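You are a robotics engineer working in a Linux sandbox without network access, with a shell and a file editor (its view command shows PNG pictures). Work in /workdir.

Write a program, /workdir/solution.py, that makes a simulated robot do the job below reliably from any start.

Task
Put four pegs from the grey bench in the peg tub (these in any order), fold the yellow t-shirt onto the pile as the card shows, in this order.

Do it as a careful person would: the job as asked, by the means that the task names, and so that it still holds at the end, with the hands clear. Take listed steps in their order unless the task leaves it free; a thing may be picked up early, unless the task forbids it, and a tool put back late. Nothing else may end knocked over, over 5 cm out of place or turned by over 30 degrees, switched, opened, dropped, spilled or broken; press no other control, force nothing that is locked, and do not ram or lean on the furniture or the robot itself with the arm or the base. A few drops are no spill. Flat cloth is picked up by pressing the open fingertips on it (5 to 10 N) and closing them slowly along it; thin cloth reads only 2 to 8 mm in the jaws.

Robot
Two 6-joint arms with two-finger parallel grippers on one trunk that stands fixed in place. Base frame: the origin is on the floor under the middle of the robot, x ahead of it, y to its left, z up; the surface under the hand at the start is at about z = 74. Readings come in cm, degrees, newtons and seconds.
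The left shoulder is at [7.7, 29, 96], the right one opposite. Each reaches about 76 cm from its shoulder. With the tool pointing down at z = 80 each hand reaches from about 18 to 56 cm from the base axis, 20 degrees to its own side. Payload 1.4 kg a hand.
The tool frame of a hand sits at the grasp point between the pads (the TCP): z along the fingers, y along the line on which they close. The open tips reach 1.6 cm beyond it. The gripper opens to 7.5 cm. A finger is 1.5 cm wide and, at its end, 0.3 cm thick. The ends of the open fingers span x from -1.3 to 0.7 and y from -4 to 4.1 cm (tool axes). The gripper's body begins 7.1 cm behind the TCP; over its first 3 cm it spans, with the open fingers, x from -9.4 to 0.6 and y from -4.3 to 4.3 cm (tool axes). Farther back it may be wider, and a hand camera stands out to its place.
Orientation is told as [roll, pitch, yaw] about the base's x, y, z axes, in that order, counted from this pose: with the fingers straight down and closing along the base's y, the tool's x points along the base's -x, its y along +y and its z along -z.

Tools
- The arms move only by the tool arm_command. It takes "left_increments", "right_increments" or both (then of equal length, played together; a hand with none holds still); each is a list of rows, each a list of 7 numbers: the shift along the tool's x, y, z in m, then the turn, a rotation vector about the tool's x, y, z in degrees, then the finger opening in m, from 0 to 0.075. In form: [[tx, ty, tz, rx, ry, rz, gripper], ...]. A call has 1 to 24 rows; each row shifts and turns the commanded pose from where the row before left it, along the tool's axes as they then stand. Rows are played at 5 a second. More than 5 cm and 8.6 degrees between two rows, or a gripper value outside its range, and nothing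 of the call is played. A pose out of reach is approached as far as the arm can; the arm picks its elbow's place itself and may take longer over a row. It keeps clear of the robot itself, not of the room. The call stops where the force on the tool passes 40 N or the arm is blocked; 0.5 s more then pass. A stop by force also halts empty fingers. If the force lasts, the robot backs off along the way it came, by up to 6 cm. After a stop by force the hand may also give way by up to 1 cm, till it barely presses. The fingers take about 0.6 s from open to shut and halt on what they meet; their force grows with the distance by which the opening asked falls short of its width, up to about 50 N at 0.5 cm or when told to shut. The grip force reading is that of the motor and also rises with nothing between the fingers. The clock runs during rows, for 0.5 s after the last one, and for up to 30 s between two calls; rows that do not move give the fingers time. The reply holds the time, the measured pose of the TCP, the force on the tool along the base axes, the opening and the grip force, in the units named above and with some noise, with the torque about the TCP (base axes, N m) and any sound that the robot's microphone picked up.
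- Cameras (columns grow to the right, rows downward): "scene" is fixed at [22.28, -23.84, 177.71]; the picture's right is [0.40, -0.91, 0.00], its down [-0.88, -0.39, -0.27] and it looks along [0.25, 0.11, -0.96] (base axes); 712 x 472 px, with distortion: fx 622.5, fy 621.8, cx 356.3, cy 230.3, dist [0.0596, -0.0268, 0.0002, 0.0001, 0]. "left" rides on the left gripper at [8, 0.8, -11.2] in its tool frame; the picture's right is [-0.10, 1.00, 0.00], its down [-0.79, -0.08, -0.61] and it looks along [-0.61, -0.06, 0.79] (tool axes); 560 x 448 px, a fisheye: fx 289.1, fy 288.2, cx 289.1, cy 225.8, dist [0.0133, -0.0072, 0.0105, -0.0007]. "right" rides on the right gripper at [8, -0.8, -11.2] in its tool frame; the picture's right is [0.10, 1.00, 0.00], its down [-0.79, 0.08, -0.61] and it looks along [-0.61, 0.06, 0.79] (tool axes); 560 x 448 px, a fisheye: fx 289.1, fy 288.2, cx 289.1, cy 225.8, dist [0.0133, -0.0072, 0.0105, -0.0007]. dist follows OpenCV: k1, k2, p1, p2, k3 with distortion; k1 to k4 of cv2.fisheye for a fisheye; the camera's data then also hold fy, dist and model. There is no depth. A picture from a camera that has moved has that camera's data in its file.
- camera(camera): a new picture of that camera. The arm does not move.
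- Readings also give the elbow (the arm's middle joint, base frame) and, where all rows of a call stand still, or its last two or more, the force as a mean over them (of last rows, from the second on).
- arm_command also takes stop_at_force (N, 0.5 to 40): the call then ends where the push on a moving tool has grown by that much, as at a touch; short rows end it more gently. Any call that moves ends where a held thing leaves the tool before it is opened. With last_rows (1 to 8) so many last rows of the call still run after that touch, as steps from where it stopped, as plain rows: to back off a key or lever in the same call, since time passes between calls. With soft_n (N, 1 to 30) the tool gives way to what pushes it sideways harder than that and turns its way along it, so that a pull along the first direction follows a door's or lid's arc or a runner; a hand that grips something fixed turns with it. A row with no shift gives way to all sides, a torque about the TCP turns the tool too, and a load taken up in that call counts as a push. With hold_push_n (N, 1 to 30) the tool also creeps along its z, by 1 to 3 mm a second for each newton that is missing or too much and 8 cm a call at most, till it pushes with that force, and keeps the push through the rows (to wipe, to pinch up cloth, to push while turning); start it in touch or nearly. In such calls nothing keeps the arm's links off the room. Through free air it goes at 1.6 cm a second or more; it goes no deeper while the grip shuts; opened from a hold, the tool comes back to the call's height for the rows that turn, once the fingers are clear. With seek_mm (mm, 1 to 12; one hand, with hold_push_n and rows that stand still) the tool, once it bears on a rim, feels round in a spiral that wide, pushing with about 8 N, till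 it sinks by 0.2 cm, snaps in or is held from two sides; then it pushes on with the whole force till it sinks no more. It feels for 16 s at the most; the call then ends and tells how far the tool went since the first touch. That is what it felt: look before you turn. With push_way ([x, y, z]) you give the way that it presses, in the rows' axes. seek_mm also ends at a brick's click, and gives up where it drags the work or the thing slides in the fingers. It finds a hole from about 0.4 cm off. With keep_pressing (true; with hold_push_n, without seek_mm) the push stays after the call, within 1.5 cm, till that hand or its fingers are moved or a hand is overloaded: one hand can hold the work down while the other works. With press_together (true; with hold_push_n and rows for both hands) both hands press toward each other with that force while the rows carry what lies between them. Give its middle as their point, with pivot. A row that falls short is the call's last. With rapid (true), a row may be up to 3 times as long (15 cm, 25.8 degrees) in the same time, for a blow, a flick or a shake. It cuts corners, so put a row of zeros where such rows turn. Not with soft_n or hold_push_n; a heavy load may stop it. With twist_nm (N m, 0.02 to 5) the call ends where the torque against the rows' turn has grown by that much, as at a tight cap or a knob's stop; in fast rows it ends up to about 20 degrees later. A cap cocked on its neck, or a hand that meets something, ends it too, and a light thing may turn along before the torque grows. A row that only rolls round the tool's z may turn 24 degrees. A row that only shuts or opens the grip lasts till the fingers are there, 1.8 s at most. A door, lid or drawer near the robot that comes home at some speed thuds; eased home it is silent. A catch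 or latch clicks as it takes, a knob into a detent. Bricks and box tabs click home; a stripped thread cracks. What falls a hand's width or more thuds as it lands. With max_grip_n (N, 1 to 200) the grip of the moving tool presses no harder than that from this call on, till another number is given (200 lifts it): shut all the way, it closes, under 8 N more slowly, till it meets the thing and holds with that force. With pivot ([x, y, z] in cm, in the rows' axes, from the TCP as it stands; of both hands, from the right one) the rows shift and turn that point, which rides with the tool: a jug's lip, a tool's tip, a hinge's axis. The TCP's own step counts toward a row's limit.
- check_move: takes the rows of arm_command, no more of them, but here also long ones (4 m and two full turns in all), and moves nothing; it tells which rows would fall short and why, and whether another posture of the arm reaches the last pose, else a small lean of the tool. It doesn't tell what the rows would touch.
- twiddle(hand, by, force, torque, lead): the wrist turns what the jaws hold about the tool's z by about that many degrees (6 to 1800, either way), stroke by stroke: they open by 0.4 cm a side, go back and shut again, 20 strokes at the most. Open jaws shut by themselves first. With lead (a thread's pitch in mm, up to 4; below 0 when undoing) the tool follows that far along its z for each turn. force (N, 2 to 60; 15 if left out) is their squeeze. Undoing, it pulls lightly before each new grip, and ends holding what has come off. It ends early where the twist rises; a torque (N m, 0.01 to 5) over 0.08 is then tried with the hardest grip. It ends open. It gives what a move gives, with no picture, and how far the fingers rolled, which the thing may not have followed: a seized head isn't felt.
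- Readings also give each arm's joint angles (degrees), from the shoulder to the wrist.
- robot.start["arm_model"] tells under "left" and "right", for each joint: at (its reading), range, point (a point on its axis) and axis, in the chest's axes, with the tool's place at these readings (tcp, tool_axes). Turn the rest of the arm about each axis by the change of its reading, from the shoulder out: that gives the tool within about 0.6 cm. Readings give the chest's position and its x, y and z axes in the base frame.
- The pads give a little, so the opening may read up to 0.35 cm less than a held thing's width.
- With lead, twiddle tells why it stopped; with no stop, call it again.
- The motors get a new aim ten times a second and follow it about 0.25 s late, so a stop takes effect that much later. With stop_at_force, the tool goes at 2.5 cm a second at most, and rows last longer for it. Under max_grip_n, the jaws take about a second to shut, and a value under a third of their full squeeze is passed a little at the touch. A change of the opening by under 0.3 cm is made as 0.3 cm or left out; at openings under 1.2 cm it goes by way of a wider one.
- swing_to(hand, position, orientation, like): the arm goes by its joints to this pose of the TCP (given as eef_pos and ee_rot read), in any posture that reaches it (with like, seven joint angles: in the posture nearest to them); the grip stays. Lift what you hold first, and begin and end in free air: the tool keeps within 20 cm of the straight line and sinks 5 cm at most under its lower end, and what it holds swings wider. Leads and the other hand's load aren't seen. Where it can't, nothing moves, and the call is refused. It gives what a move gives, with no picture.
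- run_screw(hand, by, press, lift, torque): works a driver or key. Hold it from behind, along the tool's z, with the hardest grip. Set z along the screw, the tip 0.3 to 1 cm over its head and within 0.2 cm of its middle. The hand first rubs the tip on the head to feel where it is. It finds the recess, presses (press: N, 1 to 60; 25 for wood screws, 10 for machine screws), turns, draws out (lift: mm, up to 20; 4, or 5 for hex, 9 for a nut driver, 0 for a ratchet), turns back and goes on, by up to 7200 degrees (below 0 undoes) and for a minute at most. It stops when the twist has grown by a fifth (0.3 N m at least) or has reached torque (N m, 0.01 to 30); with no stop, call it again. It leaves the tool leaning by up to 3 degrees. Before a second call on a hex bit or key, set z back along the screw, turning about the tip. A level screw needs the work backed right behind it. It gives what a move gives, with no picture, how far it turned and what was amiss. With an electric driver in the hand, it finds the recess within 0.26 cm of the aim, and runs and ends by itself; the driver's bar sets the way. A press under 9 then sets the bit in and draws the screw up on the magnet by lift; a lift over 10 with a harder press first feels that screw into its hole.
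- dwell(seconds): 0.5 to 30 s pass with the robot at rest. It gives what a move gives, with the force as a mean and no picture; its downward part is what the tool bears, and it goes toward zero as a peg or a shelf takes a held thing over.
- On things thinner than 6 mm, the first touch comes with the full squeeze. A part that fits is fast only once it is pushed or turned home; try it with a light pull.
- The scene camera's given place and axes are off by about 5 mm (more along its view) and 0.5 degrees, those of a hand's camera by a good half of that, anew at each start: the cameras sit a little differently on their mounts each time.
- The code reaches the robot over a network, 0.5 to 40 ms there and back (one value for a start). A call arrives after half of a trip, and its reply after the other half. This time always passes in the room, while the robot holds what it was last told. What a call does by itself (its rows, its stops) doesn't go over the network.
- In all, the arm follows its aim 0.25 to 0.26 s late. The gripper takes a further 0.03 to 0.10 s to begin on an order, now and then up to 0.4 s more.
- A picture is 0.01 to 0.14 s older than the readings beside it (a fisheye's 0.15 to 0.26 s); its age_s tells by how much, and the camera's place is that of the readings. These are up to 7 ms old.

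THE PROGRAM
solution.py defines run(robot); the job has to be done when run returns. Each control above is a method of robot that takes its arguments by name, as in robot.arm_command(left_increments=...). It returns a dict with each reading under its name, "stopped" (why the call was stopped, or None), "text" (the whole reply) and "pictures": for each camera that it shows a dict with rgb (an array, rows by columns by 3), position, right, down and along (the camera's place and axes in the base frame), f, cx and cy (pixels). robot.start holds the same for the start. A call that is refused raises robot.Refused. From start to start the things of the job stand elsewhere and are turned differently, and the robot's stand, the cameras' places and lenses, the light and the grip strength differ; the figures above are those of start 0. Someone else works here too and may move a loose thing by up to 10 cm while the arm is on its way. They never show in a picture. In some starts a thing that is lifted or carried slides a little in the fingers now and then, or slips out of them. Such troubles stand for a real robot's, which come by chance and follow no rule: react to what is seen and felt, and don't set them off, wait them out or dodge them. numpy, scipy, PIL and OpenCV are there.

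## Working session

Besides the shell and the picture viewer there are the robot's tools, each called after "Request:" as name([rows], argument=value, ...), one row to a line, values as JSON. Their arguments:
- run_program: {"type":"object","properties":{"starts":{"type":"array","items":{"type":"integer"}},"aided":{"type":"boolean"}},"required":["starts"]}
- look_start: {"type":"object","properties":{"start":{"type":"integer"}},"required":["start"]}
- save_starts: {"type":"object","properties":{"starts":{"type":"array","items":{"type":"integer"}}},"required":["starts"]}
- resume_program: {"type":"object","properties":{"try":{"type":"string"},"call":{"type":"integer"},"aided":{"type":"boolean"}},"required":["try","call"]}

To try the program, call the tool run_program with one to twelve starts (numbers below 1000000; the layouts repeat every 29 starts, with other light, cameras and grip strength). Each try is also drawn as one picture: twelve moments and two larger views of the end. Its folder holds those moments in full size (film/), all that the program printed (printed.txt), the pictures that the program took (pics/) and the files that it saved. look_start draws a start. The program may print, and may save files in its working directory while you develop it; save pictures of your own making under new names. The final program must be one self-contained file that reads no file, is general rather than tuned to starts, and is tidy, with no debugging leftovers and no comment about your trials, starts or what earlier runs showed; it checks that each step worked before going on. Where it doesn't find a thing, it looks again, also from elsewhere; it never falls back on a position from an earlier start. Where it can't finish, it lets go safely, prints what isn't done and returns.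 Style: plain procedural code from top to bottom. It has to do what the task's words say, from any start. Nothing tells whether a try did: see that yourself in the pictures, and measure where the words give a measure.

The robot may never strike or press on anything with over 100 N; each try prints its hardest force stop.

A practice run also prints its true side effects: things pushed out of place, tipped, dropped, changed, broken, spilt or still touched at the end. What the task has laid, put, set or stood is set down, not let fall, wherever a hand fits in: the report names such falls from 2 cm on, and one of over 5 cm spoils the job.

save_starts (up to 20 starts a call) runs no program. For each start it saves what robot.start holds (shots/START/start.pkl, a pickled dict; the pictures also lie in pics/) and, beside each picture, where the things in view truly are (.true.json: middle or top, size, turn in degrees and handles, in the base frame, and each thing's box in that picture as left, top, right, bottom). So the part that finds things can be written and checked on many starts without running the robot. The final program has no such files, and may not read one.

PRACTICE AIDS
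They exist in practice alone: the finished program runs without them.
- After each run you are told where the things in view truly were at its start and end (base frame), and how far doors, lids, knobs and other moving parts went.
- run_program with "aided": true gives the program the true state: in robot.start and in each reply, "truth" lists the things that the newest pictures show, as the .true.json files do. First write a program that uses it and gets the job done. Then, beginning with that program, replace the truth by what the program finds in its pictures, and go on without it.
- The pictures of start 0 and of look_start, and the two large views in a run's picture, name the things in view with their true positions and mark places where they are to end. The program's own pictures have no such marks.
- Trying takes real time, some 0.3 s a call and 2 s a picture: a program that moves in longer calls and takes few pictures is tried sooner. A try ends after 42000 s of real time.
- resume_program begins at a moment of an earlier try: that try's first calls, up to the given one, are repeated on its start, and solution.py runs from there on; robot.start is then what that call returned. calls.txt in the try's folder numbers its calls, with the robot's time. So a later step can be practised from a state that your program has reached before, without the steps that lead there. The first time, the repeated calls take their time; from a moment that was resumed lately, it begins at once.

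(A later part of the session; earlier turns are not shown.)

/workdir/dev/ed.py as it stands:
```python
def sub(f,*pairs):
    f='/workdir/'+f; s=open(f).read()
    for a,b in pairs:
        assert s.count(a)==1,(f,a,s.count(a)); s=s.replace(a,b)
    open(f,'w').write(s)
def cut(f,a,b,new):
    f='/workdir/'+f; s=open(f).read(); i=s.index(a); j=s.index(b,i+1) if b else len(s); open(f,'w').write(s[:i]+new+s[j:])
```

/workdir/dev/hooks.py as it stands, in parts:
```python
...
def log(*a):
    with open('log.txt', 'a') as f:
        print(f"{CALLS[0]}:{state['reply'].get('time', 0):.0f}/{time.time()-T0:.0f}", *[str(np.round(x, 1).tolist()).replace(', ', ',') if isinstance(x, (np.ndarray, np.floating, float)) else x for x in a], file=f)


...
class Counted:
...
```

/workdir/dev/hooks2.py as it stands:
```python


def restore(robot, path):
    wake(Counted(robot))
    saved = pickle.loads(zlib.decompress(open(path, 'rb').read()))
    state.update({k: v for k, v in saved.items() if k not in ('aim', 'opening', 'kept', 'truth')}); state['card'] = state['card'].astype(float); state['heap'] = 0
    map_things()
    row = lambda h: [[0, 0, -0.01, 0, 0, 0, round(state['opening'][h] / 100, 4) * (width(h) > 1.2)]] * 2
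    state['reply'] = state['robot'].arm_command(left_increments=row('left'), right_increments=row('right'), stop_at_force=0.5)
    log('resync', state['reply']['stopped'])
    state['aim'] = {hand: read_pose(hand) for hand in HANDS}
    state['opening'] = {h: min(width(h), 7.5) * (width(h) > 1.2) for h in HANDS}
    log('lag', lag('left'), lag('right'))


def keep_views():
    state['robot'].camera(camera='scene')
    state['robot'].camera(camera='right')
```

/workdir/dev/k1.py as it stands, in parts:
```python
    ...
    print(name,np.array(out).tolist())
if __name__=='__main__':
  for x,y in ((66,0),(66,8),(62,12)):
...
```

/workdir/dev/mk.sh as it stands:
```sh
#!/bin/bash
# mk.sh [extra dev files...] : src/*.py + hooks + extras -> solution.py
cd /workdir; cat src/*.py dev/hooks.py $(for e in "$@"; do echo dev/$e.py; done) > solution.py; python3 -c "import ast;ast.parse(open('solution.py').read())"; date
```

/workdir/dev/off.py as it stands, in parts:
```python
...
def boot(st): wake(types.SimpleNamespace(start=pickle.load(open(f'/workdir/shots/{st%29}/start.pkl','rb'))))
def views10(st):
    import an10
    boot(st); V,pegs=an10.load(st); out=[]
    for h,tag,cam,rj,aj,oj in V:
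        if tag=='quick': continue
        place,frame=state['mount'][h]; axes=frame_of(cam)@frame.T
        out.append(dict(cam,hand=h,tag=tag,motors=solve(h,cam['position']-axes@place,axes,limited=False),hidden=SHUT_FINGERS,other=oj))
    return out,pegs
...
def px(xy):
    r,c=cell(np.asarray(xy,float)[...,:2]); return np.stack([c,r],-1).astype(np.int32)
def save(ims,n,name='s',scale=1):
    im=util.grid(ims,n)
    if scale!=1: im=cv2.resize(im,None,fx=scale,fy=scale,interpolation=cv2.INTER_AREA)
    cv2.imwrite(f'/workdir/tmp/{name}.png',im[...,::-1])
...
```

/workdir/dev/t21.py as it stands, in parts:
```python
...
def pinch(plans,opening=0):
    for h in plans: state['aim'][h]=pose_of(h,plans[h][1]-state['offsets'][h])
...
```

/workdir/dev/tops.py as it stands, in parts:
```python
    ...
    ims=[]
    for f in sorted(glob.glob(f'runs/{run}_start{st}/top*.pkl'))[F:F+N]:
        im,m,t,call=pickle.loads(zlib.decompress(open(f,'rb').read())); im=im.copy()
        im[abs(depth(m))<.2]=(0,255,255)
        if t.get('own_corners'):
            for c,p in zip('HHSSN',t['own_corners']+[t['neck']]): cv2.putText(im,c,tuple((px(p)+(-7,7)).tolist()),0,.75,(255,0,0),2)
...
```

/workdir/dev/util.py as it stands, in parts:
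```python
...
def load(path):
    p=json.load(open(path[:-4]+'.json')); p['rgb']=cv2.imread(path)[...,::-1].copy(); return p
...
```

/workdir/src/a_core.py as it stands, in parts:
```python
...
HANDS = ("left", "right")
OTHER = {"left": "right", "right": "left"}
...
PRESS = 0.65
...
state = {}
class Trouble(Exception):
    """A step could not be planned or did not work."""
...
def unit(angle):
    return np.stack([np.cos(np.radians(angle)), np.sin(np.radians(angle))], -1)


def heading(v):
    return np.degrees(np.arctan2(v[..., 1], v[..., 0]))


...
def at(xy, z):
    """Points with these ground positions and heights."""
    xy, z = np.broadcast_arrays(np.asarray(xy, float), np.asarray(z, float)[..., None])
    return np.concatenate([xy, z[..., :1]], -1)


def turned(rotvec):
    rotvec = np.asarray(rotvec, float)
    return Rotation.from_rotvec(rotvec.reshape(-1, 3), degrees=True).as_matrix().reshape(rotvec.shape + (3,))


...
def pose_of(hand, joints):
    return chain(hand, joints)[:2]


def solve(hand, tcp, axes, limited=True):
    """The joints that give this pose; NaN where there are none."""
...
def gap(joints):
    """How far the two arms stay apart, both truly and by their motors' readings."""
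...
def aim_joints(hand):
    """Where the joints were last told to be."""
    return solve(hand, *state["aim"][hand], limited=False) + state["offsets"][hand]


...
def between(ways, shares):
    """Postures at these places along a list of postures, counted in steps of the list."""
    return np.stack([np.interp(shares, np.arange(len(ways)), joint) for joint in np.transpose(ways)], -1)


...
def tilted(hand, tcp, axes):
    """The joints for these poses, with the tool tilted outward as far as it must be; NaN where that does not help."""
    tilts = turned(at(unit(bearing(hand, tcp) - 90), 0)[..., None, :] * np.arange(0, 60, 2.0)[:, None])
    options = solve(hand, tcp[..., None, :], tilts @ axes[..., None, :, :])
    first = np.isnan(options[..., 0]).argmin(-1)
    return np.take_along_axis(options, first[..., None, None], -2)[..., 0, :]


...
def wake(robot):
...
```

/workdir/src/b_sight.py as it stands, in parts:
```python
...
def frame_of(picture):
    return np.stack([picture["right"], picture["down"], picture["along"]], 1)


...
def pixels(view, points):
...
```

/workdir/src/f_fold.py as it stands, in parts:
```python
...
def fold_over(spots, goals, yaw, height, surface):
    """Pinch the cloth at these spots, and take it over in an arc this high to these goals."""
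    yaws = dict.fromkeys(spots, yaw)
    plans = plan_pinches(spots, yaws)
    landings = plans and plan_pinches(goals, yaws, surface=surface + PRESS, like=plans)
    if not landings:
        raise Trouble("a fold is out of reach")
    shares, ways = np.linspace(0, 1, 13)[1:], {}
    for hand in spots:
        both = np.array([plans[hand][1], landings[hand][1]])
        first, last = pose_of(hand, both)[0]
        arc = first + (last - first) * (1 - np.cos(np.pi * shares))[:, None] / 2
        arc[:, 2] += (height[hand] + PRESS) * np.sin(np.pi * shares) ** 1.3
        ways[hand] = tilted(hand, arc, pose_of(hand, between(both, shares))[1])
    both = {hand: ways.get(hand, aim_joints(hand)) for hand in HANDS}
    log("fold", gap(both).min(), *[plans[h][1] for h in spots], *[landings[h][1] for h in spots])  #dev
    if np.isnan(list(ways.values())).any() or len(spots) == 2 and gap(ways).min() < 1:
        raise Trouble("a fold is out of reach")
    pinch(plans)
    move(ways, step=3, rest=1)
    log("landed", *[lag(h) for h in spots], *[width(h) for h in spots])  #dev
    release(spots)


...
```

```bash
cd /workdir && python3 - <<'EOF'
import sys; sys.path.insert(0,'dev')
from ed import *
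cut('src/f_fold.py','    shares, ways = np.linspace(0, 1, 13)[1:], {}','    pinch(plans)','''    shares = np.linspace(0, 1, 13)[1:]
    for splay in (0, 6, 12, 18, 24):
        ways = {}
        for hand in spots:
            both = np.array([plans[hand][1], landings[hand][1]])
            first, last = pose_of(hand, both)[0]
            arc = first + (last - first) * (1 - np.cos(np.pi * shares))[:, None] / 2
            arc[:, 2] += (height[hand] + PRESS) * np.sin(np.pi * shares) ** 1.3
            away = heading(spots[hand] - spots.get(OTHER[hand], 0))
            apart = turned(at(unit(away + 90), 0) * splay * np.sin(np.pi * shares[:, None]).clip(0, 0.6) / 0.6)
            ways[hand] = tilted(hand, arc, apart @ pose_of(hand, between(both, shares))[1])
        if gap({hand: ways.get(hand, aim_joints(hand)) for hand in HANDS}).min() > 2.2:
            break
    else:
        raise Trouble("a fold is out of reach")
    log("fold", splay, *[plans[h][1] for h in spots], *[landings[h][1] for h in spots])  #dev
''')
EOF
python3 dev/t21.py | tail -n +5
```

```text
 [37.5  39.75 41.5  41.   40.75 41.   39.  ]] [ 57.75       -56.66763306  -2.20259857  20.73485565  17.19644928]
side 1 [14.0, 19.0] [[62.2, -3.0], [31.5, -6.6]] [[62.4, 2.3], [32.2, 8.7]]
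fold 0 [25.4, 65.2, 65.0, 7.8, 88.7, -1.5] [-68.6, 48.1, 98.6, 27.9, 69.7, 105.0] [30.1, 76.1, 38.6, 26.3, 91.7, 2.1] [-47.4, 28.9, 124.9, 24.9, 87.3, 115.2]
  move right [25. 65. 64.  9. 89. -1.] [30. 76. 39. 26. 92.  2.] 3.0
  move left [-68.  46.  98.  31.  71. 105.] [-47.  29. 125.  25.  87. 115.] 4.0
landed [-31.0, -15.2, 20.9] [-4.6, 35.4, 21.1] 7.5 7.5
side -1 [13.7, 16.1] [[63.3, 21.5], [32.9, 25.3]] [[63.1, 16.9], [32.5, 15.8]]
fold 0 [-14.4, 55.9, 89.8, -12.1, 65.8, -21.3] [67.7, 60.7, 80.3, -10.2, 105.6, 13.1] [-15.2, 72.3, 41.3, 43.2, 75.8, -29.7] [63.3, 45.4, 110.6, -25.8, 102.3, 10.2]
  move left [-14.  55.  88.  -8.  67. -22.] [-15.  72.  41.  43.  76. -30.] 6.0
  move right [ 68.  59.  81.  -9. 106.  13.] [ 63.  45. 111. -26. 102.  10.] 4.0
landed [-34.9, 27.4, 21.0] [-1.1, -28.2, 21.0] 7.5 7.5
hem fold [-7.8, 7.9] [[64.6, 17.2], [63.9, 1.5]] [[27.6, 18.8], [26.9, 3.2]]
fold 12 [-12.3, 74.9, 38.8, 39.3, 90.1, 0.2] [27.0, 73.6, 49.5, 12.4, 82.7, -7.4] [-21.7, 59.7, 85.9, 73.1, 95.7, -7.1] [57.6, 38.6, 103.5, 26.2, 92.1, 9.9]
  move left [-11.  76.  30.  50.  96.  -0.] [-22.  60.  86.  73.  96.  -7.] 16.0
  move right [26. 69. 52. 14. 78. -6.] [ 58.  39. 103.  26.  92.  10.] 8.0
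landed [-1.1, 25.4, 20.5] [3.9, -16.3, 20.4] 7.5 7.5
packet [40.3, 70.3, 48.4, 57.9, 81.7, 113.1] -70.1
  move right [ 44.  75.  27.  78.  90. 100.] [53. 34. 48. 83. 88. 99.] 14.0
  move right [41. 28. 57. 83. 89. 92.] [-26.  60.  30.  22.  87.  48.] 28.0
  move right [-26.  64.  34.  20.  87.  47.] [-35.  73.  29.  74.  90.  38.] 17.0
laid [-18.3, 43.0, 17.1] [-34.7, 73.4, 29.2, 74.4, 89.8, 37.6]
packet [46.3, 72.6, 40.5, 53.1, 78.3, -39.7] 89.2
  move right [ 52.  71.  34.  63.  91. -34.] [ 62.  40.  38.  79.  91. -25.] 10.0
  move right [ 51.  33.  47.  81.  91. -34.] [ -18.   56.   41.   21.   94. -103.] 35.0
  move right [ -18.   60.   44.   20.   94. -103.] [ -27.   60.   57.   64.   90. -100.] 19.0
laid [-18.3, 43.0, 17.1] [-26.5, 59.5, 56.9, 63.6, 90.0, -100.0]
```

```bash
cd /workdir && dev/mk.sh hooks2 y1 && sed -n 725,735p runs/016_start12/calls.txt
```

```text
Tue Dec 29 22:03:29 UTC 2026
725 848.7 s camera
726 849.7 s dwell
727 851.5 s arm_command
728 851.5 s camera
729 852.5 s dwell
730 856.6 s arm_command
731 859.9 s arm_command
732 860.0 s camera
733 861.0 s dwell
734 861.0 s camera
735 862.0 s dwell
```

Request:
resume_program(try="016_start12", call=729, aided=true)

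```text
start 12: the program crashed; ended at 853 s after 0 calls; force stops 0; side effects: none; picture: runs/019_start12/film.png
truly, at the start (base frame, cm): peg middle [41.0, -2.9, 74.8], turned 29.0 degrees; peg tub middle [68.2, 3.5, 76.3], turned -162.0 degrees; peg middle [46.5, -10.3, 74.8], turned 172.0 degrees; peg middle [42.1, 7.0, 74.8], turned 8.0 degrees; peg middle [45.5, 14.6, 74.8], turned -25.0 degrees; yellow t-shirt middle [53.2, -33.0, 76.2], its own corners (two of the hem, then the upper outer ends) [[47.9, -34.6, 74.3], [53.7, -32.4, 74.2], [55.7, -39.5, 74.1], [50.3, -21.0, 74.2]], the middle of its top edge [58.2, -30.0, 74.2], 22% lying open
truly, at the end (base frame, cm): peg middle [65.3, 30.1, 75.2], turned -31.0 degrees; peg tub middle [64.4, 28.8, 76.3], turned -168.0 degrees; peg middle [64.7, 28.3, 75.2], turned 153.0 degrees; peg middle [65.5, 29.1, 76.8], turned -32.0 degrees; peg middle [63.5, 27.0, 75.2], turned -26.0 degrees; yellow t-shirt middle [45.1, 9.3, 74.6], its own corners (two of the hem, then the upper outer ends) [[68.5, 21.0, 74.4], [66.5, -5.8, 74.7], [36.9, -8.9, 74.1], [40.2, 24.6, 74.1]], the middle of its top edge [25.4, 9.9, 73.9], 85% lying open
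Traceback (most recent call last):
  File "solution.py", line 1542, in run
    restore(robot, '/workdir/runs/016_start12/ck_pegs.pkl')
    ~~~~~~~^^^^^^^^^^^^^^^^^^^^^^^^^^^^^^^^^^^^^^^^^^^^^^^^
  File "solution.py", line 1524, in restore
    wake(Counted(robot))
    ~~~~^^^^^^^^^^^^^^^^
  File "solution.py", line 398, in wake
    picture = robot.start["pictures"][hand]
              ~~~~~~~~~~~~~~~~~~~~~~~^^^^^^
KeyError: 'left'
```

```bash
cd /workdir && python3 - <<'EOF'
import sys; sys.path.insert(0,'dev')
from ed import *
sub('dev/hooks2.py',("    wake(Counted(robot))\n","    robot = Counted(robot)\n    robot.start = dict(robot.start, pictures=pickle.load(open('/workdir/shots/0/start.pkl', 'rb'))['pictures'])\n    wake(robot)\n"))
EOF
dev/mk.sh hooks2 y1; python3 -c "
import pickle,zlib
print(list(pickle.loads(zlib.decompress(open('/workdir/runs/016_start12/ck_pegs.pkl','rb').read()))))"
```

```text
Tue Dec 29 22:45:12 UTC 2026
['offsets', 'skew', 'tint', 'mount', 'aim', 'opening', 'truth', 'creep', 'card', 'bench', 'shirt', 'heap', 'pile_top', 'pile', 'tub', 'home', 'spread']
```

Request:
resume_program(try="016_start12", call=729, aided=true)

```text
start 12: the program ran to its end; ended at 920 s after 38 calls; force stops 0; side effects: none; picture: runs/020_start12/film.png
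truly, at the start (base frame, cm): peg middle [41.0, -2.9, 74.8], turned 29.0 degrees; peg tub middle [68.2, 3.5, 76.3], turned -162.0 degrees; peg middle [46.5, -10.3, 74.8], turned 172.0 degrees; peg middle [42.1, 7.0, 74.8], turned 8.0 degrees; peg middle [45.5, 14.6, 74.8], turned -25.0 degrees; yellow t-shirt middle [53.2, -33.0, 76.2], its own corners (two of the hem, then the upper outer ends) [[47.9, -34.6, 74.3], [53.7, -32.4, 74.2], [55.7, -39.5, 74.1], [50.3, -21.0, 74.2]], the middle of its top edge [58.2, -30.0, 74.2], 22% lying open
truly, at the end (base frame, cm): peg middle [65.3, 30.1, 75.2], turned -31.0 degrees; peg tub middle [64.4, 28.8, 76.3], turned -168.0 degrees; peg middle [64.7, 28.3, 75.2], turned 153.0 degrees; peg middle [65.5, 29.1, 76.8], turned -32.0 degrees; peg middle [63.5, 27.0, 75.2], turned -26.0 degrees; yellow t-shirt middle [45.4, 11.0, 74.8], its own corners (two of the hem, then the upper outer ends) [[68.4, 21.1, 74.4], [64.9, -1.1, 74.2], [33.0, 2.3, 76.7], [40.2, 24.7, 74.1]], the middle of its top edge [25.8, 8.6, 74.2], 66% lying open
```

```bash
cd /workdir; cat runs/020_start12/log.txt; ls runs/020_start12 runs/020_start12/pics
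```

```text
1:854/1 resync stopped in row 1 (left hand): the force on the tool changed by as much as was asked; the commanded pose now lies on the row's line, as far along as the tool got
1:854/1 lag [0.0,0.0,0.0] [0.0,0.0,0.0]
15:875/18 seen 1 area 1234 0.8 77.3
15:875/18 line [65.8,9.6] 178.8
15:875/18 side 1 [14.2,18.6] [[62.0,-3.0],[31.4,-6.7]] [[62.1,2.8],[31.7,7.8]]
15:875/18 fold 0 [26.8,67.2,59.2,14.8,95.0,6.2] [-66.9,45.2,103.1,24.0,73.6,115.4] [31.9,77.2,36.3,28.3,98.2,10.2] [-57.6,28.3,135.4,7.6,70.8,115.1]
19:886/28 press [0.6,-0.4,0.4] [0.2,0.2,0.1]
20:887/33 press [0.7,-0.4,0.6] [0.3,0.3,0.5]
21:893/82 shut 0.4 0.3
22:895/101 landed [0.1,0.1,0.4] [0.2,-0.2,0.3] 0.3 0.4
37:917/136 seen 2 area 957 0.7 77.3
37:917/136 edges [[-13.5,-14.5,-15.0,-14.5,-16.8,-16.2,-9.2],[8.8,7.8,8.2,8.5,8.5,9.2,8.8]]
37:917/136 checkpoint side1
37:917/136 side -1 [14.0,15.1] [[62.5,22.1],[32.0,23.8]] [[62.4,16.8],[31.9,16.3]]
37:917/136 fold 0 [-14.2,54.7,92.4,-13.1,64.9,-22.3] [69.8,58.9,83.4,-9.0,113.5,20.7] [-16.8,63.7,60.2,28.3,71.5,-31.0] [66.0,46.4,104.6,-15.7,109.8,19.0]
38:920/138 Traceback (most recent call last):
  File "solution.py", line 1550, in run
    fold_side(hem, collar, side)
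    ~~~~~~~~~^^^^^^^^^^^^^^^^^^^
  File "solution.py", line 1445, in fold_side
    fold_over(dict(zip(hands, spots)), dict(zip(hands, goals)), collar,
    ~~~~~~~~~^^^^^^^^^^^^^^^^^^^^^^^^^^^^^^^^^^^^^^^^^^^^^^^^^^^^^^^^^^
              dict(zip(hands, 0.8 * (outer - 1.6 - FOLD_LINE))), BENCH + 0.4)
              ^^^^^^^^^^^^^^^^^^^^^^^^^^^^^^^^^^^^^^^^^^^^^^^^^^^^^^^^^^^^^^^
  File "solution.py", line 1430, in fold_over
    pinch(plans)
    ~~~~~^^^^^^^
  File "solution.py", line 1030, in pinch
    travel(hand, plans[hand][0], opening=opening)
    ~~~~~~^^^^^^^^^^^^^^^^^^^^^^^^^^^^^^^^^^^^^^^
  File "solution.py", line 367, in travel
    raise Trouble(f"the {hand} hand has no clear way")
<run_path>.Trouble: the right hand has no clear way

runs/020_start12:
calls.txt
ck_side1.pkl
film
film.png
log.txt
pics
printed.txt
solution.py
top01.pkl
top02.pkl
views.pkl

runs/020_start12/pics:
790_left.json
790_left.png
793_left.json
793_left.png
796_left.json
796_left.png
800_right.json
800_right.png
814_left.json
814_left.png
817_left.json
817_left.png
820_left.json
820_left.png
823_left.json
823_left.png
```

View /workdir/runs/020_start12/film.png

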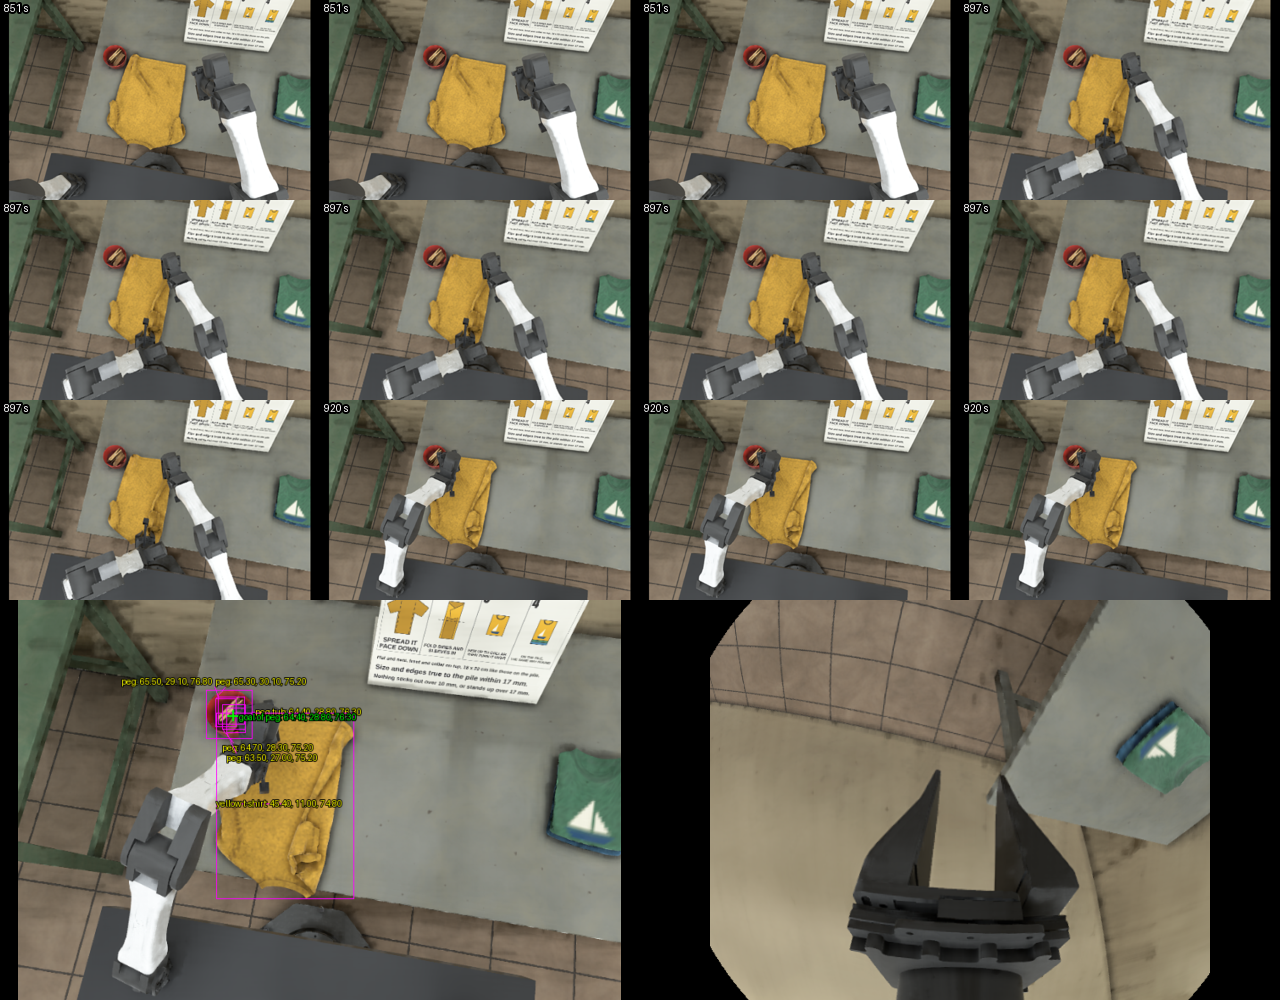

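```bash
cd /workdir && cat > dev/big.py <<'EOF'
"""big.py run start [first n] : kept top views, enlarged round the shirt"""
from off import *
run,st=sys.argv[1:3]; F=int(sys.argv[3]) if len(sys.argv)>3 else 0; N=int(sys.argv[4]) if len(sys.argv)>4 else 6
H=int(os.environ.get('H',110)); Z=float(os.environ.get('Z',2)); ims=[]
for f in sorted(glob.glob(f'runs/{run}_start{st}/top*.pkl'))[F:F+N]:
    im,m,t,call=pickle.loads(zlib.decompress(open(f,'rb').read())); r,c=np.argwhere(m).mean(0).astype(int)
    im=np.pad(im,((H,H),(H,H),(0,0)))[r:r+2*H,c:c+2*H]; im=cv2.resize(im,None,fx=Z,fy=Z,interpolation=cv2.INTER_CUBIC)
    if t.get('own_corners'):
        for ch,p in zip('HHSSN',t['own_corners']+[t['neck']]):
            q=((px(p)-(c-H,r-H))*Z).astype(int); cv2.circle(im,tuple(q.tolist()),2,(255,0,0),-1); cv2.putText(im,ch,tuple((q+3).tolist()),0,.4,(255,0,0),1)
    cv2.putText(im,f"{f[-6:-4]}:{call} z{t.get('top_z')}",(2,18),0,.6,(255,255,255),2); ims.append(im)
save(ims,min(len(ims),int(os.environ.get('C',3))))
EOF
python3 dev/big.py 020 12; python3 - <<'EOF'
import cv2,numpy as np
a=[cv2.imread(f'/workdir/runs/020_start12/pics/{n}_left.png') for n in (817,823)]
b=cv2.imread('/workdir/tmp/s.png'); a=np.hstack(a); b=np.pad(b,((0,0),(0,a.shape[1]-b.shape[1]),(0,0)))
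cv2.imwrite('/workdir/tmp/s.png',np.vstack([b,a]))
EOF
```

```text
(no output)
```

View /workdir/tmp/s.png

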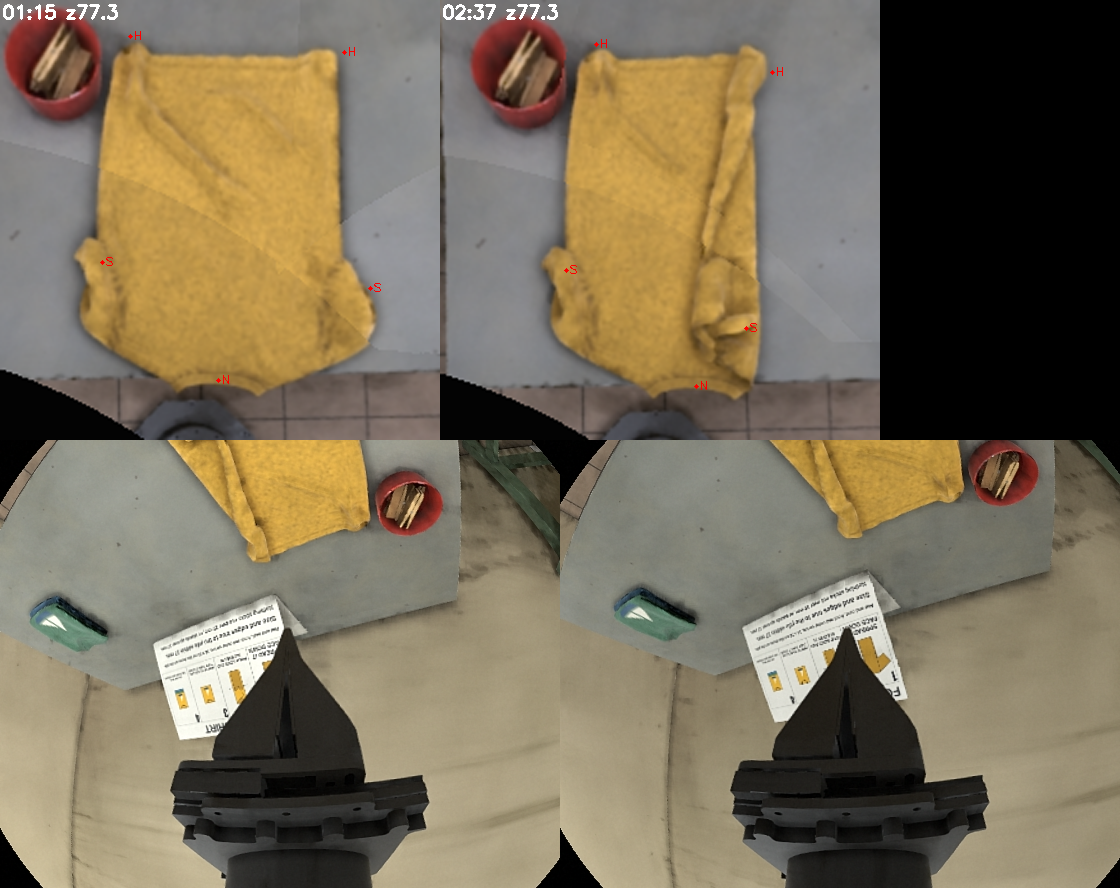

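```bash
cd /workdir && cat > dev/close.py <<'EOF'
"""close.py run start pic x y half ... : fine top views from single pictures of a resumed run"""
from off import *
import json
def fine(f,xy,half,n=420,z=74.5):
    p=json.load(open(f[:-4]+'.json')); p={k:np.array(v) if isinstance(v,list) else v for k,v in p.items()}; h=f[:-4].split('_')[-1]
    if 'f' not in p: p['f']=p['fx']
    place,frame=state['mount'][h]; axes=frame_of(p)@frame.T
    v=dict(p,hand=h,motors=solve(h,p['position']-axes@place,axes,limited=False))
    g=np.linspace(half,-half,n); X,Y=np.meshgrid(xy[0]+g,xy[1]+g,indexing='ij')
    im=cv2.remap(cv2.imread(f)[...,::-1].copy(),pixels(v,at(np.stack([X,Y],-1),z)).astype(np.float32),None,cv2.INTER_CUBIC)
    cv2.putText(im,os.path.basename(f)[:-4],(2,16),0,.5,(255,255,255),1); return im
def setup(ck):
    boot(0); state.update(pickle.loads(zlib.decompress(open(ck,'rb').read())))
if __name__=='__main__':
    setup(os.environ.get('CK','runs/016_start12/ck_pegs.pkl')); a=sys.argv[2:]
    save([fine(glob.glob(f'runs/{sys.argv[1]}/pics/{a[i]}_*.png')[0],(float(a[i+1]),float(a[i+2])),float(a[i+3])) for i in range(0,len(a),4)],3)
EOF
python3 dev/close.py 020_start12 790 36 24 12 793 36 24 12 796 36 24 12 790 36 -6 12 796 36 -6 12 800 36 -6 12; cat runs/020_start12/calls.txt | sed -n '728,732p;750,770p'
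```

```text
728 851.5 s camera
729 852.5 s dwell
730 853.5 s arm_command
731 857.0 s arm_command
732 860.3 s arm_command
750 892.8 s arm_command
751 895.2 s arm_command
752 896.7 s arm_command
753 897.8 s arm_command
754 902.8 s arm_command
755 907.5 s arm_command
756 908.5 s dwell
757 908.5 s camera
758 910.1 s arm_command
759 911.2 s dwell
760 911.2 s camera
761 913.0 s arm_command
762 914.0 s dwell
763 914.1 s camera
764 916.0 s arm_command
765 917.0 s dwell
766 917.0 s camera
767 919.7 s arm_command
```

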